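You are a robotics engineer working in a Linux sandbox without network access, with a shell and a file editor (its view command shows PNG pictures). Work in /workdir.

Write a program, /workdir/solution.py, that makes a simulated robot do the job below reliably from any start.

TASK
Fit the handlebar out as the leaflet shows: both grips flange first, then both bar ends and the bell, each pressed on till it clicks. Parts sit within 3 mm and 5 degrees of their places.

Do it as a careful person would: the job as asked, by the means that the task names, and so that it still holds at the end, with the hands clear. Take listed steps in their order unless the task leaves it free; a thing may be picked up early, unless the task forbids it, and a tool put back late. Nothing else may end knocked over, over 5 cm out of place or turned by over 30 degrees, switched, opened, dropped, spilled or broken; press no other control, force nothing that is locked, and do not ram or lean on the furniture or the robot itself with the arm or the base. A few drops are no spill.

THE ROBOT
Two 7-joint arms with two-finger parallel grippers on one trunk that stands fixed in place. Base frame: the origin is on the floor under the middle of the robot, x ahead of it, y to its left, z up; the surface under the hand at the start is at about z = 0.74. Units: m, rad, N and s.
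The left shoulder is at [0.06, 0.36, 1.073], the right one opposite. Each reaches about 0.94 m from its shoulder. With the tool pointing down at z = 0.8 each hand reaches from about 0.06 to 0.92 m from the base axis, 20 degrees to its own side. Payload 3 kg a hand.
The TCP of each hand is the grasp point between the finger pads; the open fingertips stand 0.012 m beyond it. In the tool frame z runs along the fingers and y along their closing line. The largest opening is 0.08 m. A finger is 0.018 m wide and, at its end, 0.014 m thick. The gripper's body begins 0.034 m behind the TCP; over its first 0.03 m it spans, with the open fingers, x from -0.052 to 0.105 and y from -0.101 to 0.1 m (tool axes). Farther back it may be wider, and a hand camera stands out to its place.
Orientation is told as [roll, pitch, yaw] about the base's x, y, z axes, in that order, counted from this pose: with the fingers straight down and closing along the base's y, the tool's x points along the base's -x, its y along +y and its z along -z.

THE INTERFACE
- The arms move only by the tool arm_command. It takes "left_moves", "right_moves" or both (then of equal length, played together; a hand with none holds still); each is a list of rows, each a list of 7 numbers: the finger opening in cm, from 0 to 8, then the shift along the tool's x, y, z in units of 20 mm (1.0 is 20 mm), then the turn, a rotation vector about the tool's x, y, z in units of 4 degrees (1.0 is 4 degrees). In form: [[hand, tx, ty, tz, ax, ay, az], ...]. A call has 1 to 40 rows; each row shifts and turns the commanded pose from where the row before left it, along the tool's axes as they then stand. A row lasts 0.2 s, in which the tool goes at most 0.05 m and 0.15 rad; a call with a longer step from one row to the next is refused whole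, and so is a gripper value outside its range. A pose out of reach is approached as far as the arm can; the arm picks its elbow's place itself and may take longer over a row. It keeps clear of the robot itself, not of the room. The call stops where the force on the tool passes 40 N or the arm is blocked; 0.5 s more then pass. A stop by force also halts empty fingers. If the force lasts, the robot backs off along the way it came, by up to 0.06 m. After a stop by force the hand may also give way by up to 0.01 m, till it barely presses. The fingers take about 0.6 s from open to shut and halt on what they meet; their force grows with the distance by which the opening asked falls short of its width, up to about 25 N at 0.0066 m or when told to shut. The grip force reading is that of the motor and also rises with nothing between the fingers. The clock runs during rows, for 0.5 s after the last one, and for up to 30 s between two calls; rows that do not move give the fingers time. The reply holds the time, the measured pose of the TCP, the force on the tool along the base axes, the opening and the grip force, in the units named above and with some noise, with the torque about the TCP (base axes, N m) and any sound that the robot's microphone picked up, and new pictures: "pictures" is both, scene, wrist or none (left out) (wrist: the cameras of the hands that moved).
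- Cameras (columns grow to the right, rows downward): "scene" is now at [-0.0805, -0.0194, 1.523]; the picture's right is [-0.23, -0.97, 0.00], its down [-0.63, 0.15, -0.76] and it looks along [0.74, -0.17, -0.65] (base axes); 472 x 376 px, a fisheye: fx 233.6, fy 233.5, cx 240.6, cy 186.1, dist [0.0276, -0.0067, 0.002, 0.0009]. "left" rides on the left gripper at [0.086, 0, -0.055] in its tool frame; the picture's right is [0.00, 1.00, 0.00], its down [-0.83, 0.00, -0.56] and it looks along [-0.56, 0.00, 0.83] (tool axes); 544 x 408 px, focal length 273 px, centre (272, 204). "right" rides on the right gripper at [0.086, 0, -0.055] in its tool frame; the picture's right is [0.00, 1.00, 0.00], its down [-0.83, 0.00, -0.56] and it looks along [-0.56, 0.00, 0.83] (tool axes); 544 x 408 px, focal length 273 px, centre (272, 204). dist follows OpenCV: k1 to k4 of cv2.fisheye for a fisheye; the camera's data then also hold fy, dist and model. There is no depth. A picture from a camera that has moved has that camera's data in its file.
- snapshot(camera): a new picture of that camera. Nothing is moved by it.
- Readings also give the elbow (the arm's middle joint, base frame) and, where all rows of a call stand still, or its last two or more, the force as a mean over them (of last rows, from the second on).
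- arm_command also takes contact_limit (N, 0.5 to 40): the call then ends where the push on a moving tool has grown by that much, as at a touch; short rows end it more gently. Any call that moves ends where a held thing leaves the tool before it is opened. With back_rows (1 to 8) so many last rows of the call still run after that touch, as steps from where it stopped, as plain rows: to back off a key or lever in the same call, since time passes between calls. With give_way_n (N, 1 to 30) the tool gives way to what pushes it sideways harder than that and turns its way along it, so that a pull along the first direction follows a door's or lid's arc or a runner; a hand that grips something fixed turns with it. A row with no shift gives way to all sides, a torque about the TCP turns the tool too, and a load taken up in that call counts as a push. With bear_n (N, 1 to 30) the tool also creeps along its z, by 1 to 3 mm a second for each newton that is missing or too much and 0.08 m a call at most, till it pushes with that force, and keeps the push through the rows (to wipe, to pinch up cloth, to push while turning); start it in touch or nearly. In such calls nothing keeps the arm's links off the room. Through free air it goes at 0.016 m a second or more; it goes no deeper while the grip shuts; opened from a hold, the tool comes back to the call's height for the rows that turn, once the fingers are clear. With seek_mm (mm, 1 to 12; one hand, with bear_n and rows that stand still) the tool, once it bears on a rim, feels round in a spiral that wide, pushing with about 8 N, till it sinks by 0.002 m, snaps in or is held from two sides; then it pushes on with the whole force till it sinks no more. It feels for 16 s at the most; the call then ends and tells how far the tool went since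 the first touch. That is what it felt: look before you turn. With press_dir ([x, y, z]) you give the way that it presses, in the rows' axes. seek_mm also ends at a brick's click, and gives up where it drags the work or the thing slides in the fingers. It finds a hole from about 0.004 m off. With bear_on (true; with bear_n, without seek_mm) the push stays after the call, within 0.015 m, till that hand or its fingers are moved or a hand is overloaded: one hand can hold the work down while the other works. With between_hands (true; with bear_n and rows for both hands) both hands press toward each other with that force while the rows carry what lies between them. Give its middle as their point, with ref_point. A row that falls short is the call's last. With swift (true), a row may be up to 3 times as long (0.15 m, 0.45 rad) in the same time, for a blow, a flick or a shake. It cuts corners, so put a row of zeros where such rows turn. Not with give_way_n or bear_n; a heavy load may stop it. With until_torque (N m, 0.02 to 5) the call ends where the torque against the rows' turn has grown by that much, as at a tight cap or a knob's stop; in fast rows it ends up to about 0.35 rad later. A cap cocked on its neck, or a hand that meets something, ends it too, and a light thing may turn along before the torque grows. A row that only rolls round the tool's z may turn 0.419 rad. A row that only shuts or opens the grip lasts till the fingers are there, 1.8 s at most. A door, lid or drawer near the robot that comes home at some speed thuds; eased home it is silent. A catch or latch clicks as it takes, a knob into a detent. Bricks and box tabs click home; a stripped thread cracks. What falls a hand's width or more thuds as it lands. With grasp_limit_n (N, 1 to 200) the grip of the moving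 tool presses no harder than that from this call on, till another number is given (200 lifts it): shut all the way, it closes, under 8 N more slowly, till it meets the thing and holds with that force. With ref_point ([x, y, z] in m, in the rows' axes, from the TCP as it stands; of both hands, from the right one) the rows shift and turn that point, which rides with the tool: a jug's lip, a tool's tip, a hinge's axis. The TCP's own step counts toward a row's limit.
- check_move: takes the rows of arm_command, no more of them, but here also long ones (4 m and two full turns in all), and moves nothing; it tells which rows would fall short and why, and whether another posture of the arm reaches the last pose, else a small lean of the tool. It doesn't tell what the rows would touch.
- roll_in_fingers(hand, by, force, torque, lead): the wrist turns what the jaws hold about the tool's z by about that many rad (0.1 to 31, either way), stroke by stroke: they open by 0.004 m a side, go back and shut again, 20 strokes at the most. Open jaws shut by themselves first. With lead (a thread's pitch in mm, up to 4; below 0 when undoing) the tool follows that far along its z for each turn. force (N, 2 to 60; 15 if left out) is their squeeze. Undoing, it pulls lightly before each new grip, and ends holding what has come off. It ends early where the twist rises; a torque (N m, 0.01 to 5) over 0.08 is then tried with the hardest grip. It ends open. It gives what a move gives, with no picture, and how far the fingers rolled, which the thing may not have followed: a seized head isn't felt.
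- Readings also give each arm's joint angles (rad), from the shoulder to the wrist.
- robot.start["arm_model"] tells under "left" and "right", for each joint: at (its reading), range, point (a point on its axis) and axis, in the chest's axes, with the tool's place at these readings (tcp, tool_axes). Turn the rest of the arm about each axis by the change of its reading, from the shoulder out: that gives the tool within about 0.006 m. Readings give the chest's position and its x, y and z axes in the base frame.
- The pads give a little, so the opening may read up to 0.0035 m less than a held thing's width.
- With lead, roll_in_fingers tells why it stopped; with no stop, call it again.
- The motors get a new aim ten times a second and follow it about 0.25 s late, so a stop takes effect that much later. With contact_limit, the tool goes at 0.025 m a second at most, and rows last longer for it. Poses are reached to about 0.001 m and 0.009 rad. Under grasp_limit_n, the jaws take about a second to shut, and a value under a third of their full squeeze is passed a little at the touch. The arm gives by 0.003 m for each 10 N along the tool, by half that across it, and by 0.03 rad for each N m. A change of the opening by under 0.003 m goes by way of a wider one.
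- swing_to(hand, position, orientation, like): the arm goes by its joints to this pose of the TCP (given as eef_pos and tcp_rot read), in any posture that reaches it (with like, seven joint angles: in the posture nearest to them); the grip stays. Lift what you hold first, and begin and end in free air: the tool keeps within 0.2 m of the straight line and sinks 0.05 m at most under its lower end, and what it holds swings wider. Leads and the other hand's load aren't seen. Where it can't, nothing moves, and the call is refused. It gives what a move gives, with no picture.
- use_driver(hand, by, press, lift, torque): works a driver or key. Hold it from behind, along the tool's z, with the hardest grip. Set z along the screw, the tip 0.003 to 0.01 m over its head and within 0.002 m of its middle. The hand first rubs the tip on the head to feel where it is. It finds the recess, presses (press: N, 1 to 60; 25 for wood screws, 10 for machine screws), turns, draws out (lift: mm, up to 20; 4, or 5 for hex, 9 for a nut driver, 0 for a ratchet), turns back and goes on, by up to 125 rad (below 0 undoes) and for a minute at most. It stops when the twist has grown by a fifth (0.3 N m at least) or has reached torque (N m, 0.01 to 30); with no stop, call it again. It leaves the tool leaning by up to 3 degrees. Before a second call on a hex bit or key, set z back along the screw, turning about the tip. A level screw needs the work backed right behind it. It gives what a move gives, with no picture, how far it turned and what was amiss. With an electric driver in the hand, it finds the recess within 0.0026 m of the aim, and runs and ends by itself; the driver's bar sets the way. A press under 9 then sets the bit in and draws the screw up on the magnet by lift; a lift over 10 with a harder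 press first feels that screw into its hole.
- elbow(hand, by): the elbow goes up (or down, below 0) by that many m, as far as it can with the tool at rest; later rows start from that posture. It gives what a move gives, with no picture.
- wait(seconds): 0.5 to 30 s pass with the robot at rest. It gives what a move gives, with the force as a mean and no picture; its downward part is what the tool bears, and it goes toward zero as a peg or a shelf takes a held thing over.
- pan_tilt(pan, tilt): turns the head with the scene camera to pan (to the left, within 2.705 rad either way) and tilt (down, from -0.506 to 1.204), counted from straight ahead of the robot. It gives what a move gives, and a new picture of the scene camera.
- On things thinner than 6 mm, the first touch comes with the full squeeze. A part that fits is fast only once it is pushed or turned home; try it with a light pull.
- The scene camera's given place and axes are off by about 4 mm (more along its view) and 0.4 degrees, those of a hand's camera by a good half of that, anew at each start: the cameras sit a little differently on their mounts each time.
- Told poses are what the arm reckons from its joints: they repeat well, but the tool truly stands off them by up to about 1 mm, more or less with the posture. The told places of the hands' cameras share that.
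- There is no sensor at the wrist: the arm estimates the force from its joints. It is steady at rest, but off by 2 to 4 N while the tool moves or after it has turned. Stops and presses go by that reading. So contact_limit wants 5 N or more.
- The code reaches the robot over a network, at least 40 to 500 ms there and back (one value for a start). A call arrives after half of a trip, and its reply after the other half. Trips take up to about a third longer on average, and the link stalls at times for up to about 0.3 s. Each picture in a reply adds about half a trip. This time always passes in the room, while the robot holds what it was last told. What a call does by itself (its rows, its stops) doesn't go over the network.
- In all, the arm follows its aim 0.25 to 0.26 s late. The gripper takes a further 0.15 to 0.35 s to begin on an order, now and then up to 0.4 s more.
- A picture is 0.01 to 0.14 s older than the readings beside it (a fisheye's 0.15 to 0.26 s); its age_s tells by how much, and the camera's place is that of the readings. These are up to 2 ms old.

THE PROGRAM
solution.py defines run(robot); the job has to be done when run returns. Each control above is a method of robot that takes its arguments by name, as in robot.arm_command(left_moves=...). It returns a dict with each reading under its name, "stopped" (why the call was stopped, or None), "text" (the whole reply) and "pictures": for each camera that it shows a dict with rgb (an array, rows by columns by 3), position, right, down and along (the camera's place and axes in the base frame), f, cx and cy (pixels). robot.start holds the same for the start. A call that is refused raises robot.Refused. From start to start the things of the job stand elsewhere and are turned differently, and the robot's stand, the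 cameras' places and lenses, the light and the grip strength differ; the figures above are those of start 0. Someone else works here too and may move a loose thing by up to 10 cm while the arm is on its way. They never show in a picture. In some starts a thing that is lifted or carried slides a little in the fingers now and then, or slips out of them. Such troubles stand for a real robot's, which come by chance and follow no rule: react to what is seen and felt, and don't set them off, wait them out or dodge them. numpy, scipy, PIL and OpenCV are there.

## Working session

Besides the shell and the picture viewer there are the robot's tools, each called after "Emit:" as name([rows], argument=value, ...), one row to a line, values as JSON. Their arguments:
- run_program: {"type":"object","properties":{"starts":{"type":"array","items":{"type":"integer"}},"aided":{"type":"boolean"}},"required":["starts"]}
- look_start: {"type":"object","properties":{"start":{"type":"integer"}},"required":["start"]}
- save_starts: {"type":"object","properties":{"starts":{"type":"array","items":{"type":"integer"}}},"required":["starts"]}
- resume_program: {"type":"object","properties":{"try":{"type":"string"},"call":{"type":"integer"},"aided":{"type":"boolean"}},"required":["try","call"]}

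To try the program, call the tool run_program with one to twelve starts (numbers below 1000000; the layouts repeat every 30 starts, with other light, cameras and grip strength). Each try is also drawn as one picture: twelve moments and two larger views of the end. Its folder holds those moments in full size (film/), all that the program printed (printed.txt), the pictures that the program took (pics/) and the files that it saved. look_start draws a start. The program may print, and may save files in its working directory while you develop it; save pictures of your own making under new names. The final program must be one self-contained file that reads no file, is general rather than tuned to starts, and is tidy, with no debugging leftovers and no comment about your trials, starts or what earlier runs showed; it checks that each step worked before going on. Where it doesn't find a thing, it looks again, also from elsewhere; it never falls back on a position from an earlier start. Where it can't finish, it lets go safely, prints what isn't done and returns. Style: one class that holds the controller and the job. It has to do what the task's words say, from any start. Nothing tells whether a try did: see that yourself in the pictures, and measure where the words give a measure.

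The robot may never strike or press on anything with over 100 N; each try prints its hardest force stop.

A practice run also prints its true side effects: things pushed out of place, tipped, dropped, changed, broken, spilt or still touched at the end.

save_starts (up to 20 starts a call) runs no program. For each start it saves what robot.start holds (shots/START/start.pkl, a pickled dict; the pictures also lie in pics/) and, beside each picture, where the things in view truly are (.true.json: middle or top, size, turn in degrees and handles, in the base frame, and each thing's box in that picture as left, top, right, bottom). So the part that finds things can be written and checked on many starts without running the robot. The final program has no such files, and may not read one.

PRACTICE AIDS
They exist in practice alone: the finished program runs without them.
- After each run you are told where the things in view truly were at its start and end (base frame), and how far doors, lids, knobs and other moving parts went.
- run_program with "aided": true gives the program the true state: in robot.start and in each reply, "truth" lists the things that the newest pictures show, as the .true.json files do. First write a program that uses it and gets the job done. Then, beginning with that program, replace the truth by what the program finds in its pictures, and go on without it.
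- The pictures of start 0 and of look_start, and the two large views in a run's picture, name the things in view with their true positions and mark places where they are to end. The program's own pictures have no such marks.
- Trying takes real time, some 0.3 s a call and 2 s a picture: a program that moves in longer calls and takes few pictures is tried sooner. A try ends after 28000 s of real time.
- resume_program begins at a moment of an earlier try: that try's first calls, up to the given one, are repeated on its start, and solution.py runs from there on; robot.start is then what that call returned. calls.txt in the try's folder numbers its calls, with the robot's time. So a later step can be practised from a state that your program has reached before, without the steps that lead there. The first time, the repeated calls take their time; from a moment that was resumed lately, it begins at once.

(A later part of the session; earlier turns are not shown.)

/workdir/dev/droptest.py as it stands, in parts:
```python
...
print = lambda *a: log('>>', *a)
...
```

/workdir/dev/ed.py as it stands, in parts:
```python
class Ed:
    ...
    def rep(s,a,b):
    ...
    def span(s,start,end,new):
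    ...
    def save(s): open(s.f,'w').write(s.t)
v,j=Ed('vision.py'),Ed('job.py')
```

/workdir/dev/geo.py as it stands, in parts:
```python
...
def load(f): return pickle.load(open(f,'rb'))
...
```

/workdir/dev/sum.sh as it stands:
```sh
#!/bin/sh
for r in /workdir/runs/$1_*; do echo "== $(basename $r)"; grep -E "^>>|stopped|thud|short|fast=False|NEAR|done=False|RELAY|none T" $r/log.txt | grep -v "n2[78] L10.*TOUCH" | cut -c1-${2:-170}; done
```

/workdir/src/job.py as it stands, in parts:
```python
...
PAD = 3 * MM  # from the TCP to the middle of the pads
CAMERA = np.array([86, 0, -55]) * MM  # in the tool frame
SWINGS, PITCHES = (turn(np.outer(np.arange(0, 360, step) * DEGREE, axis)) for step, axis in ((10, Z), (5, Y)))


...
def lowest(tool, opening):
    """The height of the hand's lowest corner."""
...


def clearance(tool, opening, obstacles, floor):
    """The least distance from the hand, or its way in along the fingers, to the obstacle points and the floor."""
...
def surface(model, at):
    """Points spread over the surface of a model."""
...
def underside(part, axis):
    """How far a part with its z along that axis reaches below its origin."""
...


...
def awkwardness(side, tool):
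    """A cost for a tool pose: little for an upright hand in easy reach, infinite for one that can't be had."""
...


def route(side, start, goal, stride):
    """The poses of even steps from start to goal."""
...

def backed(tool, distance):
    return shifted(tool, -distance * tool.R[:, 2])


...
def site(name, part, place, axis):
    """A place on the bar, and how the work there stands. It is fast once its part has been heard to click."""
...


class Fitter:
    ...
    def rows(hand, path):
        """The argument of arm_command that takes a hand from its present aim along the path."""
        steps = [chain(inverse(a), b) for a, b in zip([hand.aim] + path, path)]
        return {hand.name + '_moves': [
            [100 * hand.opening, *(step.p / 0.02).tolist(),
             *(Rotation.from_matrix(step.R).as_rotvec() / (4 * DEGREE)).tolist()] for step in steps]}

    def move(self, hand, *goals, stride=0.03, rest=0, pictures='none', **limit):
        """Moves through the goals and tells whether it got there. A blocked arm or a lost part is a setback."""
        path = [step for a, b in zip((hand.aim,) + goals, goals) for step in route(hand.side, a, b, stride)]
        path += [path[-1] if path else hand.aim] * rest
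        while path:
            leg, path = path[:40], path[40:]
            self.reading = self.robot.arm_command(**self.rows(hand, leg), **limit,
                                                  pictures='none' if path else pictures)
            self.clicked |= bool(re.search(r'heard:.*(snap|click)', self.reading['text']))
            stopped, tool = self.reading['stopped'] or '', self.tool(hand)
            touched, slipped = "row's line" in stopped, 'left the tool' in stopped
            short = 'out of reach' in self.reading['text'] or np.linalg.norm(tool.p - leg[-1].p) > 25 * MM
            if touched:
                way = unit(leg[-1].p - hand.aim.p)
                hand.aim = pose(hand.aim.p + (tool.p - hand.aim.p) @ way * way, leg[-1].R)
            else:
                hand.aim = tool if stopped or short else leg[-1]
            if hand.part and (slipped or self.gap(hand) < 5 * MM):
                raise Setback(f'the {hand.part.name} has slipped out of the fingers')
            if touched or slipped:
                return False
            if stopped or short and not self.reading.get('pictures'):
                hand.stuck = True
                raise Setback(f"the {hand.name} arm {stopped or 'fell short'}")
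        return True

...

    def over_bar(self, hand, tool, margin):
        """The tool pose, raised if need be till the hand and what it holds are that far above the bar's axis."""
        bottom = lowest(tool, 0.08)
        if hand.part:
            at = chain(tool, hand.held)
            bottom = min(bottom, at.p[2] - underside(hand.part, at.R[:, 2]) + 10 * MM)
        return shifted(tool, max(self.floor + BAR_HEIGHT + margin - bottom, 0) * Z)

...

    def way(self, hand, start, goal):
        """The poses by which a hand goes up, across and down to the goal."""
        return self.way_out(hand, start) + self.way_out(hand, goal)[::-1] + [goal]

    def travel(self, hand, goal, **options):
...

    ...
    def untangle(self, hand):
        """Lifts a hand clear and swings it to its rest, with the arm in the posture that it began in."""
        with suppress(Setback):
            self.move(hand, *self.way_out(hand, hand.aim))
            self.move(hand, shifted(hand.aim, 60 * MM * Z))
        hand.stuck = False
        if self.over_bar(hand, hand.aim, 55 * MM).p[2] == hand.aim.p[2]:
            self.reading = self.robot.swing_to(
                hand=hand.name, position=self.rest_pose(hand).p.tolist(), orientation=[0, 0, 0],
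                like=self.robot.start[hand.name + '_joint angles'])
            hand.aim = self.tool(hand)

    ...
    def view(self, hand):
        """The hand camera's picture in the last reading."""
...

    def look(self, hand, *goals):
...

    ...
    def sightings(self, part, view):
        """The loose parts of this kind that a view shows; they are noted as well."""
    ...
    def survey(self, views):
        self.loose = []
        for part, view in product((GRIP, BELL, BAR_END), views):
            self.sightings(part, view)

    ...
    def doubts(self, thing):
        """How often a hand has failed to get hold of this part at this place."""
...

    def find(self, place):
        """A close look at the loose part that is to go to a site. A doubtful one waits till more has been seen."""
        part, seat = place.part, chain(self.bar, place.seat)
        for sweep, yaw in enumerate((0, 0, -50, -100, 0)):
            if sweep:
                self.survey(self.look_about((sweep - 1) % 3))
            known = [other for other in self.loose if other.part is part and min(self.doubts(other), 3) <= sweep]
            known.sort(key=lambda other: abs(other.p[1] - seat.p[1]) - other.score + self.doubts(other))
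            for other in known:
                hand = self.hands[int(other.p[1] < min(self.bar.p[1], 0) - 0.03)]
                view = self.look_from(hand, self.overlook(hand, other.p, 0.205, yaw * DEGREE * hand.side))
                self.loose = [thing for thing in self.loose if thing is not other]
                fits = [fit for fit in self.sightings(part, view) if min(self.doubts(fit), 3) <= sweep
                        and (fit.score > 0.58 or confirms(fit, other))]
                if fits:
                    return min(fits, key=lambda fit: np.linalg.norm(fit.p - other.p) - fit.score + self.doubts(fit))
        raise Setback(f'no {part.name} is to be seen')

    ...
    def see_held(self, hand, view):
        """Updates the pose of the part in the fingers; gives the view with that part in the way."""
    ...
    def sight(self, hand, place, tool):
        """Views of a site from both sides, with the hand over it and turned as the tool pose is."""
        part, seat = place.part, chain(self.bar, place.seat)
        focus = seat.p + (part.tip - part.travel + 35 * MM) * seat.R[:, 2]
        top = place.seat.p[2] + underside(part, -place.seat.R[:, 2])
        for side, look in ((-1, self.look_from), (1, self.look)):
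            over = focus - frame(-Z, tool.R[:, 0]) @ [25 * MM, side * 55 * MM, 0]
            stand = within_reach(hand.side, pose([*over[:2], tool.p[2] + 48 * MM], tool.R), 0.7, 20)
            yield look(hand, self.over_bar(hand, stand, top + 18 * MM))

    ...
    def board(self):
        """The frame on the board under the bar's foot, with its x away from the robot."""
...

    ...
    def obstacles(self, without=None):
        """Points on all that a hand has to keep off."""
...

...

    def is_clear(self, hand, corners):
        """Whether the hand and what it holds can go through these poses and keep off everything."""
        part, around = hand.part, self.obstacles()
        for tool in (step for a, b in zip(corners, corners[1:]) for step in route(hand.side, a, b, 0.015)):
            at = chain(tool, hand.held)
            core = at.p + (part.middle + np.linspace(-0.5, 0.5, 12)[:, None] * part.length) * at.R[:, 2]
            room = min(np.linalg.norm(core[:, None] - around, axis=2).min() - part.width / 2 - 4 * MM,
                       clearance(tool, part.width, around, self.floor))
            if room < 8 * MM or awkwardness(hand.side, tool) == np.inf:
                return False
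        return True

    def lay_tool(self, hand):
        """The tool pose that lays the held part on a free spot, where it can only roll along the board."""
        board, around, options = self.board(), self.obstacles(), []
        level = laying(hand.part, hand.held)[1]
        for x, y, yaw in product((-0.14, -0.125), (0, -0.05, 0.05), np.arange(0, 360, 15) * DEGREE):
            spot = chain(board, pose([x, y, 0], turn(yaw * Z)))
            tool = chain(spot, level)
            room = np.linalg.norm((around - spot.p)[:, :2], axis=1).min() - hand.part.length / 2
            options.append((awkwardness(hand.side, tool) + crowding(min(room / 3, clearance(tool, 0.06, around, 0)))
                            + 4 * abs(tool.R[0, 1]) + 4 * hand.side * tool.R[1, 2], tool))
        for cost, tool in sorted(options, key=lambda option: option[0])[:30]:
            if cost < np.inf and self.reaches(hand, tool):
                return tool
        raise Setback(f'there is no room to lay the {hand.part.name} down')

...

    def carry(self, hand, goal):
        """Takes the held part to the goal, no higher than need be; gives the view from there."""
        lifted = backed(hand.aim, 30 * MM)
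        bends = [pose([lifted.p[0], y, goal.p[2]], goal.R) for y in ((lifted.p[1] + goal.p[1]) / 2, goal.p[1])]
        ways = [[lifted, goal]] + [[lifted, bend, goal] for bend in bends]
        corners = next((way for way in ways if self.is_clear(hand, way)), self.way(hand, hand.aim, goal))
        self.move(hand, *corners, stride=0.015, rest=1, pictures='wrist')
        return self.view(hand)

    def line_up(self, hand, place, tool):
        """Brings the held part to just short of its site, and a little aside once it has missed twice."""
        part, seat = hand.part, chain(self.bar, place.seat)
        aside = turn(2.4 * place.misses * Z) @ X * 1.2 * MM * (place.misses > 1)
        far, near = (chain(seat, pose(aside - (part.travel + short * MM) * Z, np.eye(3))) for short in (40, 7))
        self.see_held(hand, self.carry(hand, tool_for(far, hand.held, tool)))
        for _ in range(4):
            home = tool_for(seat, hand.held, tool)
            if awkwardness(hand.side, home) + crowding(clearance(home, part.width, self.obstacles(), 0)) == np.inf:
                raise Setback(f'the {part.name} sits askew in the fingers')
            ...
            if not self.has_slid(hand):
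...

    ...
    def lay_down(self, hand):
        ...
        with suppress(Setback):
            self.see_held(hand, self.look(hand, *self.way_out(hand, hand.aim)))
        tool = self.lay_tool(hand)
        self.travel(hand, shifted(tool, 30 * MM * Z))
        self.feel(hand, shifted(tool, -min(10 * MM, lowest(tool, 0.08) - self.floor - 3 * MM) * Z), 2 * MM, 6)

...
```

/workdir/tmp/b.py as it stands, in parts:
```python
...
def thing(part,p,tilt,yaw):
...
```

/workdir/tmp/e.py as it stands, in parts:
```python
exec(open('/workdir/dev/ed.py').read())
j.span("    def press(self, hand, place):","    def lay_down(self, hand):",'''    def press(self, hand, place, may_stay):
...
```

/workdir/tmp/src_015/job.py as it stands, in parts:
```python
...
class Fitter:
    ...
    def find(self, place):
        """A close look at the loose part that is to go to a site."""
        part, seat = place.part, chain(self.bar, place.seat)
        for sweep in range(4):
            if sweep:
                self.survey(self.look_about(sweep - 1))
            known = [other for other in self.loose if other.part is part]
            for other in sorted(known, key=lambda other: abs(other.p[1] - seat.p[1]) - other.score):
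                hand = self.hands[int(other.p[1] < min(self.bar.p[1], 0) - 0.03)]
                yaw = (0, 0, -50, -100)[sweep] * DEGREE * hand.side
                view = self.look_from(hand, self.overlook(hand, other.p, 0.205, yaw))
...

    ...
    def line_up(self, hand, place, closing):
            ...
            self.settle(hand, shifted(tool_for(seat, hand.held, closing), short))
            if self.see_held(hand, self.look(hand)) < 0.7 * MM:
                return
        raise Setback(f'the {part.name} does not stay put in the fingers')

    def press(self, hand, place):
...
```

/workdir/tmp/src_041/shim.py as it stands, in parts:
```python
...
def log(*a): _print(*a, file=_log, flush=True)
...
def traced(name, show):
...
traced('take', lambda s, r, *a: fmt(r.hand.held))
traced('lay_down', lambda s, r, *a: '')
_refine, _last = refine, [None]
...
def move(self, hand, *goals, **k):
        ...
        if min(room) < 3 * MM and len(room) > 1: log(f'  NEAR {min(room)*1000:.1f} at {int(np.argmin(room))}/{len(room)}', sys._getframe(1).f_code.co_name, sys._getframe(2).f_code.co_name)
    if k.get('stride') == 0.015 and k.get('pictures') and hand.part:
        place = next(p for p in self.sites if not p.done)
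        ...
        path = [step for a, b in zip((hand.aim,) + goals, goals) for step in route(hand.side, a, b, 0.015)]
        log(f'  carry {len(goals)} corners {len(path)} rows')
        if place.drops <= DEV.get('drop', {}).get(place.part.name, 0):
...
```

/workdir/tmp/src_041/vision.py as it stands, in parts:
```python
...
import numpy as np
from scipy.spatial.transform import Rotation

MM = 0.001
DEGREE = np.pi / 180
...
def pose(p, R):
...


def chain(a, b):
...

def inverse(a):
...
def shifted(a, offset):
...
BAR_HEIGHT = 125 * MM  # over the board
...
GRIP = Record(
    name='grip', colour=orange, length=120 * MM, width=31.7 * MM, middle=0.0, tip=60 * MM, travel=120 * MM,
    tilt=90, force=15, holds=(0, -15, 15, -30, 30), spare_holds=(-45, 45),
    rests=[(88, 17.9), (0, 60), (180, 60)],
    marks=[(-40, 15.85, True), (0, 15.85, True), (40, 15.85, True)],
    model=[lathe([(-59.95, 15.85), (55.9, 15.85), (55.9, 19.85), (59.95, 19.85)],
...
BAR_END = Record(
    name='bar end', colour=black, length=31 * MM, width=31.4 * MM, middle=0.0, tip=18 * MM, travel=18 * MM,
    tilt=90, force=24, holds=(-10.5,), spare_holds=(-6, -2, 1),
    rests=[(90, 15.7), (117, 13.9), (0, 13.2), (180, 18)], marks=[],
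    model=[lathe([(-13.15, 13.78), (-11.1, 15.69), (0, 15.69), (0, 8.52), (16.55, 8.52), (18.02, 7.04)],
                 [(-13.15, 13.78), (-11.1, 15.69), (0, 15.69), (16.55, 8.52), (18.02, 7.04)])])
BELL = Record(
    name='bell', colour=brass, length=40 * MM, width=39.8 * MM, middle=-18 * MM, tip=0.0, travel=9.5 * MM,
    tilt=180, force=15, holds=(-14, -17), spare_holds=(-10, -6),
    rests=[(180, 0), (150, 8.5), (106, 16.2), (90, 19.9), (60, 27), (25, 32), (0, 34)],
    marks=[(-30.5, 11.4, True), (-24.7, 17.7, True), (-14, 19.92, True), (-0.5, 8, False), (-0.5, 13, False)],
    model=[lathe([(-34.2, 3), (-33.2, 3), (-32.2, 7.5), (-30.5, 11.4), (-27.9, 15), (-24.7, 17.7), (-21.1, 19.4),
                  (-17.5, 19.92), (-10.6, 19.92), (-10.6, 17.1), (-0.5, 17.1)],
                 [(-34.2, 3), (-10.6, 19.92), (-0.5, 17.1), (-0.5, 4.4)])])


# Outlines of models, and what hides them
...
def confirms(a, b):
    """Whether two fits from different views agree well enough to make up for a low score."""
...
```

```bash
cd /workdir; cat > dev/dropsum.py <<'E'
import sys,glob,json
R=[json.loads(l[7:]) for r in sys.argv[1:] for f in glob.glob(f'/workdir/runs/{r}_*/log.txt') for l in open(f) if l.startswith('RESULT')]
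for name in sorted({r['route'] for r in R}):
    rs=sorted((r for r in R if r['route']==name),key=lambda r:(r['at'][0],r['at'][1],r['at'][2]))
    def out(r):
        g=[g for g in r['grip'] if g[2]>-20]
        return (f"{g[0][0]},{g[0][1]}" if g else 'LOST')+('' if any(abs(e[0]+140)<8 for e in r['end']) else '*')
    print(name,len(rs),' '.join(f"({r['at'][0]},{r['at'][1]},{r['at'][2]})>{out(r)}" for r in rs))
E
python dev/dropsum.py 048; cat runs/048_*/log.txt | grep "^>>" | sort | uniq -c
```

```text
A 10 (-140,170,78)>-139,172 (-140,182,86)>-139,170 (-140,228,122)>-140,174 (-127,247,130)>-128,247 (-115,253,131)>-126,-1 (-115,253,131)>-125,250 (-114,253,131)>-141,250* (-51,284,131)>-97,267 (-26,299,131)>-29,296 (-12,305,131)>-8,306
B 5 (-102,266,77)>29,281* (-90,272,78)>-51,304 (-26,300,78)>-28,298 (0,311,104)>-4,311 (0,312,104)>-11,311
C 8 (-141,224,62)>-139,217 (-140,197,59)>-139,190 (-82,275,53)>-93,273 (-81,275,53)>-85,276 (-47,290,50)>-62,285 (0,311,51)>-8,304 (0,311,91)>0,312* (0,311,118)>16,311
D 8 (-142,171,47)>-140,174 (-141,171,47)>-139,169 (-141,171,47)>-139,170 (-101,185,51)>-20,176 (-101,213,50)>-60,207 (-101,256,50)>-54,241 (0,310,51)>-2,308* (0,311,131)>4,313
      1 >> the grip does not lie where it did
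      4 >> the hand met something beside the grip
      1 >> there is no room to lay the grip down
```

```bash
cd /workdir; for f in runs/048_*/log.txt; do grep -n -B9 -E "^>> (the hand met|there is no room)" $f | grep -E "= (plan|find |approach)|L8|L10|>>" | cut -c1-200 | sed "s#^#$(basename $(dirname $f) | cut -c10-) #"; done
```

```text
2 208-  = find (0.6s) [ 715.2 -271.2  768.6] t87.5 y-77.7 s0.77
2 209-  = plan (0.4s) right held [0. 0. 3.] t90.0 y180.0 cost 1.30 grasp [ 714.7 -271.1  771.5] t169.7 y-1.6 yaw -78 tool [ 725.4 -119.4  876.2] t179.7 y90.1 yaw 90
2 211-  = approach (1.1s) [ 715.5 -270.9  769.7] t88.1 y-77.8 s0.77
2 213-#134 t390 r n8 L8 [ 712.8 -270.4  804.6] [ 11.   -2.3 -77.9] F [0.0, -0.2, -0.8] g43.9 stopped in row 3 (right hand): TOUCH 
2 214-#135 t392 r n8 L8 [ 717.3 -269.5  789.6] [ 11.1  -2.2 -77.9] F [0.0, 0.1, 2.7] g43.9 stopped in row 7 (right hand): TOUCH 
2 215-#136 t393 r n5 L8 [ 717.9 -269.7  788.6] [ 11.5  -2.1 -77.8] F [0.6, 0.4, 1.8] g44.3 stopped in row 4 (right hand): TOUCH 
2 217:>> the hand met something beside the grip
2 220-  = find (0.5s) [ 732.2 -268.1  768.5] t88.6 y-77.8 s0.92
2 221-  = plan (0.4s) right held [29.5  0.   8.2] t100.0 y180.0 cost 2.78 grasp [ 738.7 -297.8  772.1] t171.4 y102.2 yaw -78 tool [725.4 -88.9 876.3] t170.3 y-89.9 yaw 90
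2 223-  = approach (1.1s) [ 732.3 -268.3  768.7] t88.4 y-77.8 s0.92
2 225-#141 t407 r n8 L8 [ 742.9 -299.7  790.2] [  1.2   8.3 -77.7] F [-1.8, -0.6, 2.4] g43.9 stopped in row 6 (right hand): TOUCH 
2 226-#142 t408 r n5 L8 [ 742.5 -299.7  789.7] [  1.3   8.2 -77.8] F [-0.9, 0.5, 1.9] g43.9 stopped in row 3 (right hand): TOUCH 
2 228:>> the hand met something beside the grip
6 67-  = find (0.4s) [626.4 246.4 769.3] t88.2 y-75.4 s0.93
6 68-  = plan (0.4s) left held [0. 0. 3.] t90.0 y180.0 cost 0.02 grasp [626.4 246.5 772.3] t178.2 y-75.4 yaw -75 tool [725.5 131.6 879.1] t179.9 y-89.9 yaw -90
6 70-  = approach (1.0s) [626.8 246.4 769.1] t88.6 y-75.2 s0.93
6 72-#41 t123 l n8 L8 [627.3 246.4 796. ] [  0.3  -1.4 -75.3] F [-0.9, -0.1, 0.7] g44.2 stopped in row 4 (left hand): TOUCH 
6 73-#42 t124 l n6 L8 [627.5 246.5 796. ] [  0.3  -1.4 -75.2] F [-0.1, 0.3, 0.4] g44.2 stopped in row 2 (left hand): TOUCH 
6 75:>> the hand met something beside the grip
6 108-  = find (0.4s) [626.5 246.3 769.4] t88.3 y-75.2 s0.90
6 109-  = plan (0.4s) left held [-15.   0.   3.] t90.0 y180.0 cost 2.47 grasp [622.7 260.9 772. ] t178.3 y-75.2 yaw -75 tool [725.5 146.6 879.1] t179.9 y-89.9 yaw -90
6 111-  = approach (1.1s) [626.8 246.4 768.9] t88.5 y-75.3 s0.90
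6 113-#67 t196 l n8 L8 [623.  261.2 795.3] [  0.4  -1.7 -75.1] F [-0.9, 0.6, 1.2] g43.8 stopped in row 4 (left hand): TOUCH 
6 114-#68 t198 l n6 L8 [623.1 261.4 795.3] [  0.4  -1.7 -75.2] F [-0.2, -0.6, 0.5] g44.2 stopped in row 2 (left hand): TOUCH 
6 116:>> the hand met something beside the grip
7 90-#52 t145 r n5 L10 [ 771.8 -235.2  794. ] [-9.9 -1.4 92.1] F [0.8, 0.0, -4.5] g29.8  
7 95:>> there is no room to lay the grip down
```

```bash
cd /workdir; grep -E "survey|RESULT" runs/048_start6/log.txt | cut -c1-420 | head -6; sed -n '84,96p' runs/048_start7/log.txt | cut -c1-220; python - <<'E'
import pickle,cv2,numpy as np,glob
fs=[f for f in sorted(glob.glob('/workdir/runs/048_start6/v*.pkl')) if 36<=int(f[-7:-4])<=40][-2:]+sorted(glob.glob('/workdir/runs/048_start7/v*.pkl'))[-3:-1]
print(fs)
ims=[pickle.load(open(f,'rb'))['rgb'][...,::-1] for f in fs]
cv2.imwrite('/workdir/tmp/m.png',np.vstack([np.hstack(ims[:2]),np.hstack(ims[2:])]))
E
```

```text
  = survey (5.8s) grip [ 585.  -189.9  773.7] t89.8 y90.1 s0.82; grip [584.1 148.  779.6] t92.1 y-89.2 s0.89; bell [661.9 254.6 754. ] t178.8 y48.1 s0.91; bar end [ 583.  -144.8  767.8] t113.6 y-81.2 s0.55; bar end [585.7 301.9 767.1] t89.1 y-90.7 s0.69; bar end [581.1 105.4 767.7] t95.1 y104.4 s0.57; bar end [ 585.9 -342.2  770.3] t89.9 y90.3 s0.84
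RESULT {"route": "A", "at": [-51, 284, 131], "grip": [[-97, 267, 19]], "end": [[-139, 318, 24]]}
  = survey (5.4s) grip [627.5 246.7 770.9] t89.8 y-74.2 s0.79; grip [ 586.5 -189.2  772.6] t89.2 y90.2 s0.77; bar end [ 582.5 -145.3  767.4] t87.6 y-104.6 s0.54; bar end [587.5 303.8 767. ] t90.3 y-85.0 s0.71; bar end [ 586.9 -341.5  770.9] t89.9 y90.0 s0.78
RESULT {"route": "B", "at": [-26, 300, 78], "grip": [[-28, 298, 18]], "end": [[-139, 317, 24]]}
  = survey (5.8s) grip [625.8 246.1 771.4] t90.3 y-74.2 s0.79; grip [ 696.2 -317.2  770.3] t89.2 y89.2 s0.87; bar end [586.9 303.  769.4] t90.4 y-84.8 s0.69; bar end [ 586.8 -341.1  770.6] t89.4 y89.3 s0.76
RESULT {"route": "C", "at": [-47, 290, 50], "grip": [[-62, 285, 18]], "end": [[-139, 317, 24]]}
#47 t137 r n3 [ 769.8 -235.4  805.4] [-9.9 -1.5 92.1] F [-0.2, -0.6, -0.9] g44.1  
#48 t139 r n8 L8 [ 775.1 -234.7  773.8] [-9.9 -1.5 92.1] F [-0.6, 0.2, 0.8] g44.1  
#49 t140 r n1 pic [ 775.1 -234.7  773.7] [-9.9 -1.5 92.1] F [-0.9, 0.4, 0.6] g44.1  
#50 t141 r n1 [ 775.1 -234.7  773.7] [-9.9 -1.5 92.1] F [-1.0, 0.8, 0.7] g44.1  
#51 t143 r n4 [ 775.1 -234.7  773.7] [-9.9 -1.5 92.1] F [-0.7, 1.0, 1.2] g29.8  
  = take (1.1s) [-29.4   0.3   5.3] t89.6 y-180.0
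#52 t145 r n5 L10 [ 771.8 -235.2  794. ] [-9.9 -1.4 92.1] F [0.8, 0.0, -4.5] g29.8  
  NEAR 1.1 at 0/12 look lay_down
#53 t147 r n8 pic [ 754.3 -239.3  962.6] [-9.4 -1.  92.1] F [-1.4, -2.7, -3.1] g30.7  
  = see_held (0.2s) [-26.5  -2.4   4.3] t69.0 y-177.6 s0.30 world [ 756.3 -212.6  959.2] t109.3 y86.2 T grip [652.  28. 770.] t92 | grip [ 758. -225.  927.] t31
  !! lay_tool: there is no room to lay the grip down
>> there is no room to lay the grip down
['/workdir/runs/048_start6/v037.pkl', '/workdir/runs/048_start6/v039.pkl', '/workdir/runs/048_start7/v046.pkl', '/workdir/runs/048_start7/v049.pkl']
```

View /workdir/tmp/m.png

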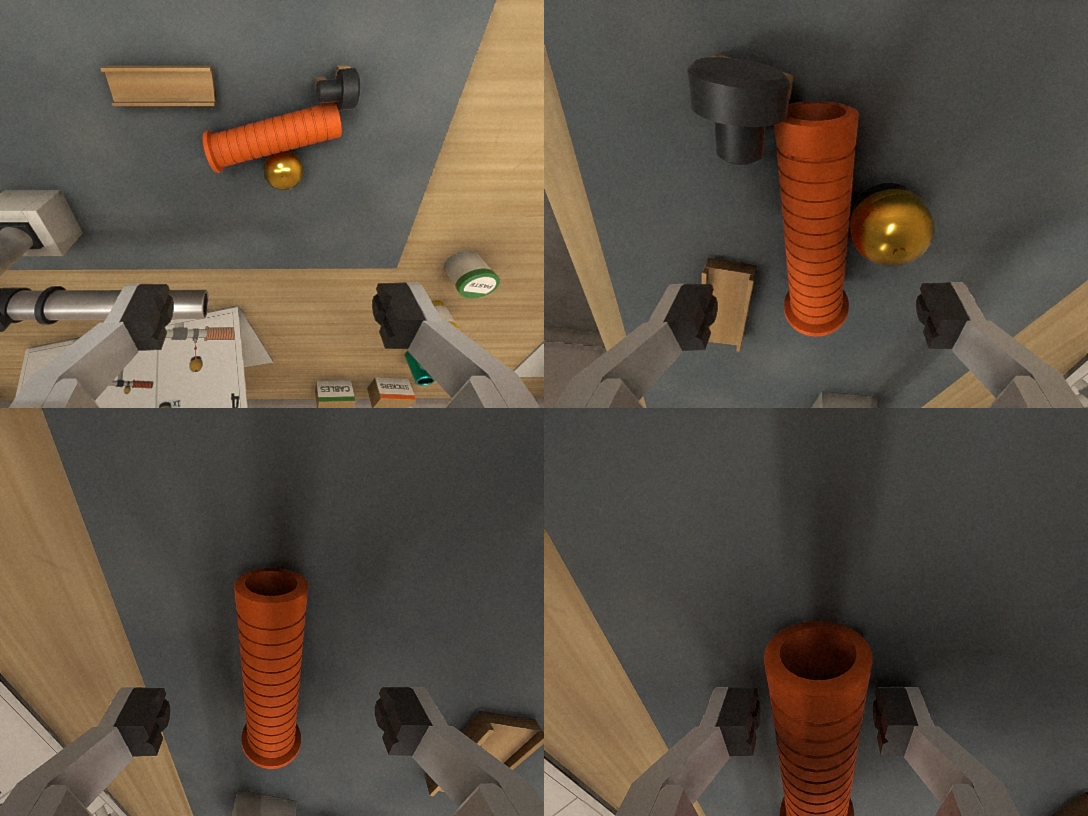

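```bash
cd /workdir; python - <<'E'
exec(open('dev/ed.py').read())
v.rep("from scipy.spatial.transform import Rotation","from scipy.spatial import KDTree\nfrom scipy.spatial.transform import Rotation")
v.rep("""                 [(-34.2, 3), (-10.6, 19.92), (-0.5, 17.1), (-0.5, 4.4)])])
""","""                 [(-34.2, 3), (-10.6, 19.92), (-0.5, 17.1), (-0.5, 4.4)])])
PARTS = GRIP, BELL, BAR_END
""")
v.save()
j.span("    def over_bar(self","    def way(self",'''    def raised(self, hand, tool, height):
        """The tool pose, raised if need be till the hand is that far above the board, and what it holds nearly so."""
        bottom = lowest(tool, 0.08)
        if hand.part:
            at = chain(tool, hand.held)
            bottom = min(bottom, at.p[2] - underside(hand.part, at.R[:, 2]) + 10 * MM)
        return shifted(tool, max(self.floor + height - bottom, 0) * Z)

    def way_out(self, hand, tool):
        """The poses by which a hand is drawn back along its fingers and then up, till it can pass over the bar."""
        rise = self.raised(hand, tool, OVER_BAR).p[2] - tool.p[2]
        back = backed(tool, min(rise, 0.1))
        return [back, self.raised(hand, back, OVER_BAR)] if rise else []

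''')
j.rep("if self.over_bar(hand, hand.aim, 55 * MM).p[2] == hand.aim.p[2]:","if self.raised(hand, hand.aim, OVER_BAR - 9 * MM).p[2] == hand.aim.p[2]:")
j.rep("yield look(hand, self.over_bar(hand, stand, top + 18 * MM))","yield look(hand, self.raised(hand, stand, BAR_HEIGHT + top + 18 * MM))")
j.rep("CAMERA = np.array([86, 0, -55]) * MM  # in the tool frame\n","""CAMERA = np.array([86, 0, -55]) * MM  # in the tool frame
OVER_PARTS, OVER_BAR = 55 * MM, BAR_HEIGHT + 64 * MM  # the heights over the board at which a hand passes them
""")
j.rep("product((GRIP, BELL, BAR_END), views)","product(PARTS, views)")
j.rep("""                fits = [fit for fit in self.sightings(part, view) if min(self.doubts(fit), 3) <= sweep
                        and (fit.score > 0.58 or confirms(fit, other))]
""","""                seen = [fit for kind in (PARTS if sweep else [part]) for fit in self.sightings(kind, view)]
                fits = [fit for fit in seen if fit.part is part and min(self.doubts(fit), 3) <= sweep
                        and (fit.score > 0.58 or confirms(fit, other))]
""")
j.span("    def is_clear(self","    def lay_tool(self",'''    def carrying_way(self, hand, goal):
        """The poses by which a held part is taken to the goal: clear of everything, and low over the board."""
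        part, around = hand.part, self.obstacles()
        nearest = KDTree(around).query

        def cost(tool):
            points = surface(part.model, chain(tool, hand.held))
            room = min(nearest(points)[0].min() - 3 * MM, points[:, 2].min() - self.floor,
                       clearance(tool, part.width, around, self.floor))
            return (((tool.p[2] - self.floor) / OVER_PARTS) ** 2 + 10 * max(8 - room / MM, 0) ** 2
                    + 1000 * (awkwardness(hand.side, tool) == np.inf))

        start = self.raised(hand, backed(hand.aim, 15 * MM), OVER_PARTS)
        level = self.raised(hand, pose([*goal.p[:2], start.p[2]], goal.R), OVER_PARTS)
        across = (goal.p - start.p) * Y
        bends = [[start]] + [[start, shifted(start, offset)] for offset in (0.6 * across, across, -0.1 * X)]
        ways = [bend + rest for bend in bends for rest in ([level, goal], [goal], self.way(hand, bend[-1], goal))]
        return min(ways, key=lambda way: sum(map(cost, steps(hand.side, way, 0.015))))

''')
j.rep('''def backed(tool, distance):''','''def steps(side, corners, stride):
    """The poses of even steps from the first corner through the others."""
    return [step for start, goal in zip(corners, corners[1:]) for step in route(side, start, goal, stride)]


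def backed(tool, distance):''')
j.rep("path = [step for a, b in zip((hand.aim,) + goals, goals) for step in route(hand.side, a, b, stride)]","path = steps(hand.side, (hand.aim,) + goals, stride)")
j.rep("""        steps = [chain(inverse(a), b) for a, b in zip([hand.aim] + path, path)]
""","""        changes = [chain(inverse(a), b) for a, b in zip([hand.aim] + path, path)]
""")
j.rep("""            [100 * hand.opening, *(step.p / 0.02).tolist(),
             *(Rotation.from_matrix(step.R).as_rotvec() / (4 * DEGREE)).tolist()] for step in steps]}""",
"""            [100 * hand.opening, *(change.p / 0.02).tolist(),
             *(Rotation.from_matrix(change.R).as_rotvec() / (4 * DEGREE)).tolist()] for change in changes]}""")
j.span("    def carry(self","    def line_up(",'''    def carry(self, hand, goal):
        """Takes the held part to the goal; gives the view from there."""
        self.move(hand, *self.carrying_way(hand, goal), stride=0.015, rest=1, pictures='wrist')
        return self.view(hand)

''')
j.rep("""            self.see_held(hand, self.look(hand, *self.way_out(hand, hand.aim)))
        tool = self.lay_tool(hand)
        self.travel(hand, shifted(tool, 30 * MM * Z))
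""","""            self.see_held(hand, self.look(hand))
        tool = self.lay_tool(hand)
        self.carry(hand, shifted(tool, 30 * MM * Z))
""")
j.rep("""        for x, y, yaw in product((-0.14, -0.125), (0, -0.05, 0.05), np.arange(0, 360, 15) * DEGREE):""",
"""        spots = [*product((-0.14, -0.125), (0, -0.05, 0.05)), *product((-0.08,), (-0.3, -0.24, 0.24, 0.3))]
        for (x, y), yaw in product(spots, np.arange(0, 360, 15) * DEGREE):""")
j.rep("""                            + 4 * abs(tool.R[0, 1]) + 4 * hand.side * tool.R[1, 2], tool))""",
"""                            + 4 * abs(tool.R[0, 1]) + 4 * hand.side * tool.R[1, 2] + 20 * abs(y), tool))""")
j.save()
s=Ed('shim.py')
s.rep("        log(f'  carry {len(goals)} corners {len(path)} rows')","        log(f'  carry {len(goals)} corners {len(path)} rows', *(((g.p - self.board().p) / MM).round().astype(int) for g in goals))")
s.rep("    if k.get('stride') == 0.015 and k.get('pictures') and hand.part:","    if k.get('stride') == 0.015 and k.get('pictures') and hand.part:")
s.rep("traced('lay_down'","traced('carrying_way', lambda s, r, *a: '')\ntraced('lay_down'")
s.save()
E
grep -n "steps\b" src/vision.py src/job.py; grep -n over_bar src/*.py; awk 'length>120' src/job.py src/vision.py; ./mk.sh ""
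```

```text
src/vision.py:372:    steps = np.arange(-(radius // grain), radius // grain + 1) * grain
src/vision.py:373:    shifts = np.array(list(product(steps, steps))) @ np.array(plane)
src/job.py:108:    """The poses of even steps from start to goal."""
src/job.py:119:def steps(side, corners, stride):
src/job.py:120:    """The poses of even steps from the first corner through the others."""
src/job.py:218:        path = steps(hand.side, (hand.aim,) + goals, stride)
src/job.py:588:        return min(ways, key=lambda way: sum(map(cost, steps(hand.side, way, 0.015))))
src/job.py:606:    # The steps of the job
1330 ../solution.py
```

Emit:
run_program(starts=[0,4,7,8,9,11], aided=true)

```text
start 0: the program ran to its end; ended at 304 s after 135 calls; force stops 0; side effects: none; picture: runs/049_start0/film.png
truly, at the start (base frame, m): orange handlebar grip middle [0.486, 0.15, 0.775], turned -80.0 degrees; black bar end middle [0.486, 0.298, 0.775], turned -90.0 degrees; orange handlebar grip middle [0.486, -0.19, 0.775], turned -100.0 degrees; black bar end middle [0.486, -0.337, 0.775], turned -90.0 degrees; brass bell middle [0.417, 0.04, 0.768], turned 69.0 degrees; silver handlebar middle [0.626, -0.02, 0.828], turned -90.0 degrees; handlebar kit board middle [0.566, -0.02, 0.766], turned -90.0 degrees
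truly, at the end (base frame, m): orange handlebar grip middle [0.625, 0.132, 0.877], turned 174.0 degrees; orange handlebar grip middle [0.626, -0.172, 0.877], turned 1.0 degrees; black bar end middle [0.626, -0.229, 0.877], turned 2.0 degrees; brass bell middle [0.625, 0.036, 0.911], turned 59.0 degrees; white axle bolt pack middle [0.546, 0.65, 0.751], turned -86.0 degrees
All five parts are on.

start 4: the program ran to its end; ended at 319 s after 138 calls; force stops 0; side effects: none; picture: runs/049_start4/film.png
truly, at the start (base frame, m): orange handlebar grip middle [0.636, 0.1, 0.775], turned -74.0 degrees; black bar end middle [0.636, 0.247, 0.775], turned -90.0 degrees; orange handlebar grip middle [0.636, -0.24, 0.775], turned -105.0 degrees; black bar end middle [0.636, -0.387, 0.775], turned -90.0 degrees; brass bell middle [0.699, 0.134, 0.768], turned -40.0 degrees; silver handlebar middle [0.776, -0.07, 0.828], turned -90.0 degrees; handlebar kit board middle [0.716, -0.07, 0.766], turned -90.0 degrees
truly, at the end (base frame, m): orange handlebar grip middle [0.778, 0.082, 0.877], turned 9.0 degrees; orange handlebar grip middle [0.774, -0.222, 0.877], turned 0.0 degrees; black bar end middle [0.773, -0.28, 0.877], turned 1.0 degrees; brass bell middle [0.776, -0.014, 0.911], turned -73.0 degrees
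All five parts are on.

start 7: the program ran to its end; ended at 357 s after 152 calls; force stops 0; side effects: none; picture: runs/049_start7/film.png
truly, at the start (base frame, m): orange handlebar grip middle [0.636, 0.2, 0.775], turned -74.0 degrees; black bar end middle [0.636, 0.348, 0.775], turned -90.0 degrees; orange handlebar grip middle [0.636, -0.14, 0.775], turned -105.0 degrees; black bar end middle [0.636, -0.287, 0.775], turned -90.0 degrees; brass bell middle [0.691, 0.235, 0.768], turned 6.0 degrees; silver handlebar middle [0.776, 0.03, 0.828], turned -90.0 degrees
truly, at the end (base frame, m): orange handlebar grip middle [0.778, 0.182, 0.877], turned 0.0 degrees; orange handlebar grip middle [0.775, -0.122, 0.877], turned 0.0 degrees; black bar end middle [0.774, -0.179, 0.877], turned 1.0 degrees; brass bell middle [0.777, 0.086, 0.911], turned -35.0 degrees
All five parts are on.

start 8: the program ran to its end; ended at 487 s after 201 calls; force stops 0; side effects: none; picture: runs/049_start8/film.png
truly, at the start (base frame, m): orange handlebar grip middle [0.536, 0.25, 0.775], turned -74.0 degrees; black bar end middle [0.536, 0.397, 0.775], turned -90.0 degrees; orange handlebar grip middle [0.536, -0.09, 0.775], turned -106.0 degrees; black bar end middle [0.536, -0.237, 0.775], turned -90.0 degrees; brass bell middle [0.618, 0.229, 0.768], turned 174.0 degrees; silver handlebar middle [0.676, 0.08, 0.828], turned -90.0 degrees
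truly, at the end (base frame, m): orange handlebar grip middle [0.676, -0.072, 0.877], turned 0.0 degrees; orange handlebar grip middle [0.676, 0.232, 0.877], turned -176.0 degrees; black bar end middle [0.676, -0.13, 0.877], turned 39.0 degrees; brass bell middle [0.676, 0.136, 0.911], turned 93.0 degrees
left grip: the grip does not lie where it did
right grip: the grip has slipped out of the fingers
right grip: the grip has slipped out of the fingers
right grip: the grip has slipped out of the fingers
All five parts are on.

start 9: the program ran to its end; ended at 327 s after 146 calls; force stops 0; side effects: none; picture: runs/049_start9/film.png
truly, at the start (base frame, m): orange handlebar grip middle [0.486, 0.15, 0.775], turned -73.0 degrees; black bar end middle [0.486, 0.297, 0.775], turned -90.0 degrees; orange handlebar grip middle [0.486, -0.19, 0.775], turned -106.0 degrees; black bar end middle [0.486, -0.337, 0.775], turned -90.0 degrees; brass bell middle [0.584, 0.219, 0.768], turned -29.0 degrees; silver handlebar middle [0.626, -0.02, 0.828], turned -90.0 degrees; handlebar kit board middle [0.566, -0.02, 0.766], turned -90.0 degrees
truly, at the end (base frame, m): orange handlebar grip middle [0.626, 0.132, 0.877], turned 73.0 degrees; orange handlebar grip middle [0.626, -0.172, 0.877], turned 1.0 degrees; black bar end middle [0.626, -0.229, 0.877], turned 4.0 degrees; brass bell middle [0.626, 0.036, 0.911], turned -89.0 degrees; white axle bolt pack middle [0.546, 0.65, 0.751], turned -86.0 degrees
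All five parts are on.

start 11: the program ran to its end; ended at 358 s after 187 calls; force stops 0; side effects: none; picture: runs/049_start11/film.png
truly, at the start (base frame, m): orange handlebar grip middle [0.536, 0.2, 0.775], turned -79.0 degrees; black bar end middle [0.536, 0.347, 0.775], turned -90.0 degrees; orange handlebar grip middle [0.536, -0.14, 0.775], turned -101.0 degrees; black bar end middle [0.536, -0.287, 0.775], turned -90.0 degrees; brass bell middle [0.476, 0.069, 0.768], turned -21.0 degrees; silver handlebar middle [0.676, 0.03, 0.828], turned -90.0 degrees; handlebar kit board middle [0.616, 0.03, 0.766], turned -90.0 degrees
truly, at the end (base frame, m): orange handlebar grip middle [0.675, 0.182, 0.877], turned 5.0 degrees; orange handlebar grip middle [0.676, -0.122, 0.877], turned 1.0 degrees; black bar end middle [0.676, -0.18, 0.877], turned 2.0 degrees; brass bell middle [0.676, 0.086, 0.911], turned 7.0 degrees
All five parts are on.
```

```bash
cd /workdir; dev/sum.sh 049; grep -hE "^  carry |= carrying_way" runs/049_*/log.txt | paste - - | tr -s ' ' | cut -c1-190
```

```text
== 049_start0
>> All five parts are on.
== 049_start11
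#49 t114 r n19 L10 [ 676.1 -185.7  881.6] [ 0.3  1.6 90.4] F [-0.6, 0.3, -1.2] g30.1 stopped in row 6 (right hand): TOUCH 
#50 t115 r n16 L10 [ 676.1 -185.3  881.4] [ 0.4  1.6 90.3] F [-0.1, -0.2, -0.2] g30.1 stopped in row 3 (right hand): TOUCH 
#142 t266 r n5 L10 [ 536.5 -299.8  779.2] [ 9.9 -0.3 90. ] F [1.5, 1.3, -0.2] g30.4 stopped in row 2 (right hand): TOUCH 
>> All five parts are on.
== 049_start4
>> All five parts are on.
== 049_start7
#14 t36 l n5 L10 [634.6 199.8 779.8] [ 10.1   0.3 -90.1] F [-0.3, -0.3, -0.2] g30.0 stopped in row 3 (left hand): TOUCH 
>> All five parts are on.
== 049_start8
>> left grip: the grip does not lie where it did
#54 t164 r n40 [ 536.6 -197.8  822.1] [-0.1 -2.4 89.7] F [-2.4, -0.9, -0.7] g0.0 stopped in row 29 (right hand): the held thing left the tool; the commanded pose is now t
>> right grip: the grip has slipped out of the fingers
#69 t205 r n35 pic [ 674.4 -230.4  871.1] [-0.2  0.3 89.8] F [-0.1, -2.9, 2.6] g0.0 stopped in row 35 (right hand): the held thing left the tool; the commanded pose is no
>> right grip: the grip has slipped out of the fingers
#85 t238 r n3 [ 675.5 -197.9  882.7] [ 0.1  0.3 89.6] F [-0.4, -2.5, -0.2] g1.3  ['heard: thud']
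>> right grip: the grip has slipped out of the fingers
#86 t239 r n1 [ 675.5 -198.1  882.8] [ 0.1  0.2 89.6] F [-0.1, -2.0, 0.3] g0.0 stopped in row 1 (right hand): the held thing left the tool; the commanded pose is now the 
  NEAR 1.4 at 1/25 carry line_up
>> All five parts are on.
== 049_start9
>> All five parts are on.
 = carrying_way (0.4s) 	 carry 4 corners 23 rows [-140 170 67] [-140 255 67] [ 0 312 67] [ 0 312 127]
 = carrying_way (0.4s) 	 carry 4 corners 24 rows [-140 -168 68] [-140 -253 68] [ 1 -310 69] [ 1 -310 133]
 = carrying_way (0.3s) 	 carry 3 corners 16 rows [-133 331 75] [ 1 282 75] [ 1 282 127]
 = carrying_way (0.3s) 	 carry 3 corners 16 rows [-132 -329 76] [ 0 -282 76] [ 0 -282 129]
 = carrying_way (0.5s) 	 carry 2 corners 19 rows [-209 62 67] [ 0 57 210]
 = carrying_way (0.4s) 	 carry 4 corners 24 rows [-140 169 68] [-140 255 68] [ 0 312 68] [ 0 312 128]
 = carrying_way (0.5s) 	 carry 4 corners 24 rows [-139 -170 68] [-139 -254 68] [ 1 -311 68] [ 1 -311 130]
 = carrying_way (0.3s) 	 carry 3 corners 17 rows [-139 328 66] [ 1 282 66] [ 1 282 128]
 = carrying_way (0.3s) 	 carry 3 corners 16 rows [-132 -330 75] [ 1 -282 75] [ 1 -282 127]
 = carrying_way (0.5s) 	 carry 2 corners 19 rows [-198 36 67] [ 1 55 210]
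 = carrying_way (0.5s) 	 carry 4 corners 23 rows [-139 171 69] [-139 256 69] [ 2 312 69] [ 2 312 128]
 = carrying_way (0.4s) 	 carry 4 corners 23 rows [-140 -169 68] [-140 -253 68] [ -1 -309 69] [ -1 -309 132]
 = carrying_way (0.3s) 	 carry 3 corners 17 rows [-140 331 66] [ 0 282 66] [ 0 282 127]
 = carrying_way (0.4s) 	 carry 3 corners 16 rows [-134 -329 75] [ -3 -281 75] [ -3 -281 129]
 = carrying_way (0.5s) 	 carry 3 corners 28 rows [-84 205 68] [-184 205 68] [ 0 57 212]
 = carrying_way (0.5s) 	 carry 4 corners 23 rows [-146 169 75] [-146 255 75] [ 0 312 75] [ 0 312 129]
 = carrying_way (0.4s) 	 carry 4 corners 23 rows [-139 -170 68] [-139 -254 68] [ -1 -311 68] [ -1 -311 130]
 = carrying_way (0.4s) 	 carry 3 corners 17 rows [-146 331 75] [ 1 282 75] [ 1 282 127]
 = carrying_way (0.3s) 	 carry 3 corners 16 rows [-132 -328 76] [ -5 -281 76] [ -5 -281 129]
 = carrying_way (0.5s) 	 carry 3 corners 28 rows [-84 204 66] [-184 204 66] [ 1 56 210]
 = carrying_way (0.9s) 	 carry 6 corners 52 rows [-141 -168 67] [-141 -169 167] [-141 -169 201] [ -1 313 201] [ -1 313 201] [ -1 312 127]
 = carrying_way (0.7s) 	 carry 3 corners 55 rows [-141 102 70] [-141 -312 70] [ -3 -312 128]
 = carrying_way (0.6s) 	 carry 4 corners 34 rows [-140 -246 70] [-140 -286 70] [ -3 -312 70] [ -3 -312 129]
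 = carrying_way (0.2s) 	 carry 2 corners 7 rows [ -6 -310 66] [ -2 -310 130]
 = carrying_way (0.2s) 	 carry 2 corners 7 rows [ -4 -281 66] [ -2 -311 130]
 = carrying_way (0.4s) 	 carry 3 corners 17 rows [-141 330 66] [ -1 282 66] [ -1 282 128]
 = carrying_way (0.3s) 	 carry 3 corners 17 rows [-142 -331 66] [ -2 -282 66] [ -2 -282 129]
 = carrying_way (0.4s) 	 carry 3 corners 25 rows [-63 149 67] [-163 149 67] [ 0 56 213]
 = carrying_way (0.5s) 	 carry 4 corners 24 rows [-141 169 68] [-141 254 68] [ -1 311 68] [ -1 311 129]
 = carrying_way (0.4s) 	 carry 4 corners 24 rows [-140 -170 68] [-140 -255 68] [ 0 -311 68] [ 0 -311 131]
 = carrying_way (0.3s) 	 carry 3 corners 17 rows [-140 330 66] [ -1 281 66] [ -1 281 129]
 = carrying_way (0.3s) 	 carry 3 corners 17 rows [-139 -331 66] [ 1 -281 66] [ 1 -281 128]
 = carrying_way (0.6s) 	 carry 3 corners 29 rows [-53 244 70] [-153 244 70] [ 0 56 213]
```

```bash
cd /workdir; python - <<'E'
exec(open('dev/ed.py').read())
v.rep("""    steps = np.arange(-(radius // grain), radius // grain + 1) * grain
    shifts = np.array(list(product(steps, steps))) @ np.array(plane)""","""    grid = np.arange(-(radius // grain), radius // grain + 1) * grain
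    shifts = np.array(list(product(grid, grid))) @ np.array(plane)""")
v.save()
j.span("        across = (goal.p - start.p) * Y","        return min(ways,",'''        across, climb = np.diag(goal.p - start.p)[1:]
        back = min(self.bar.p[0] - 0.14 - start.p[0], 0) * X
        ways = []
        for offset in (0 * X, 0.6 * across, across, back, back + across):
            bend = shifted(start, offset)
            ways += [[start, bend, *rest] for rest in (
                [level, goal], [goal], [shifted(bend, climb / 2), goal], self.way(hand, bend, goal))]
''')
j.rep('''    return [step for start, goal in zip(corners, corners[1:]) for step in route(side, start, goal, stride)]''',
'''    return [step for start, goal in zip(corners, corners[1:]) for step in route(side, start, goal, stride)]''')
j.rep('''        """A close look at the loose part that is to go to a site. A doubtful one waits till more has been seen."""
        part, seat = place.part, chain(self.bar, place.seat)
''','''        """A close look at the loose part that is to go to a site."""
        part, seat = place.part, chain(self.bar, place.seat)

        def wait(thing):
            """How many sweeps go by before a part is taken that is doubtful or lies on the other side."""
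            elsewhere = (thing.p[1] - self.bar.p[1]) * np.sign(place.seat.p[1]) < -0.1
            return min(self.doubts(thing) + 2 * elsewhere, 3)

''')
j.rep("known = [other for other in self.loose if other.part is part and min(self.doubts(other), 3) <= sweep]","known = [other for other in self.loose if other.part is part and wait(other) <= sweep]")
j.rep("""                fits = [fit for fit in seen if fit.part is part and min(self.doubts(fit), 3) <= sweep
""","""                fits = [fit for fit in seen if fit.part is part and wait(fit) <= sweep
""")
j.save()
E
sed -n '/def find(self/,/def see_loose/p;/def carrying_way/,/def lay_tool/p' src/job.py; awk 'length>120' src/job.py src/vision.py; ./mk.sh "drop={'grip':1,'bar end':1,'bell':2}"
```

```text
    def find(self, place):
        """A close look at the loose part that is to go to a site."""
        part, seat = place.part, chain(self.bar, place.seat)

        def wait(thing):
            """How many sweeps go by before a part is taken that is doubtful or lies on the other side."""
            elsewhere = (thing.p[1] - self.bar.p[1]) * np.sign(place.seat.p[1]) < -0.1
            return min(self.doubts(thing) + 2 * elsewhere, 3)

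        for sweep, yaw in enumerate((0, 0, -50, -100, 0)):
            if sweep:
                self.survey(self.look_about((sweep - 1) % 3))
            known = [other for other in self.loose if other.part is part and wait(other) <= sweep]
            known.sort(key=lambda other: abs(other.p[1] - seat.p[1]) - other.score + self.doubts(other))
            for other in known:
                hand = self.hands[int(other.p[1] < min(self.bar.p[1], 0) - 0.03)]
                view = self.look_from(hand, self.overlook(hand, other.p, 0.205, yaw * DEGREE * hand.side))
                self.loose = [thing for thing in self.loose if thing is not other]
                seen = [fit for kind in (PARTS if sweep else [part]) for fit in self.sightings(kind, view)]
                fits = [fit for fit in seen if fit.part is part and wait(fit) <= sweep
                        and (fit.score > 0.58 or confirms(fit, other))]
                if fits:
                    return min(fits, key=lambda fit: np.linalg.norm(fit.p - other.p) - fit.score + self.doubts(fit))
        raise Setback(f'no {part.name} is to be seen')

    def see_loose(self, thing, view):
    def carrying_way(self, hand, goal):
        """The poses by which a held part is taken to the goal: clear of everything, and low over the board."""
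        part, around = hand.part, self.obstacles()
        nearest = KDTree(around).query

        def cost(tool):
            points = surface(part.model, chain(tool, hand.held))
            room = min(nearest(points)[0].min() - 3 * MM, points[:, 2].min() - self.floor,
                       clearance(tool, part.width, around, self.floor))
            return (((tool.p[2] - self.floor) / OVER_PARTS) ** 2 + 10 * max(8 - room / MM, 0) ** 2
                    + 1000 * (awkwardness(hand.side, tool) == np.inf))

        start = self.raised(hand, backed(hand.aim, 15 * MM), OVER_PARTS)
        level = self.raised(hand, pose([*goal.p[:2], start.p[2]], goal.R), OVER_PARTS)
        across, climb = np.diag(goal.p - start.p)[1:]
        back = min(self.bar.p[0] - 0.14 - start.p[0], 0) * X
        ways = []
        for offset in (0 * X, 0.6 * across, across, back, back + across):
            bend = shifted(start, offset)
            ways += [[start, bend, *rest] for rest in (
                [level, goal], [goal], [shifted(bend, climb / 2), goal], self.way(hand, bend, goal))]
        return min(ways, key=lambda way: sum(map(cost, steps(hand.side, way, 0.015))))

    def lay_tool(self, hand):
1340 ../solution.py
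```

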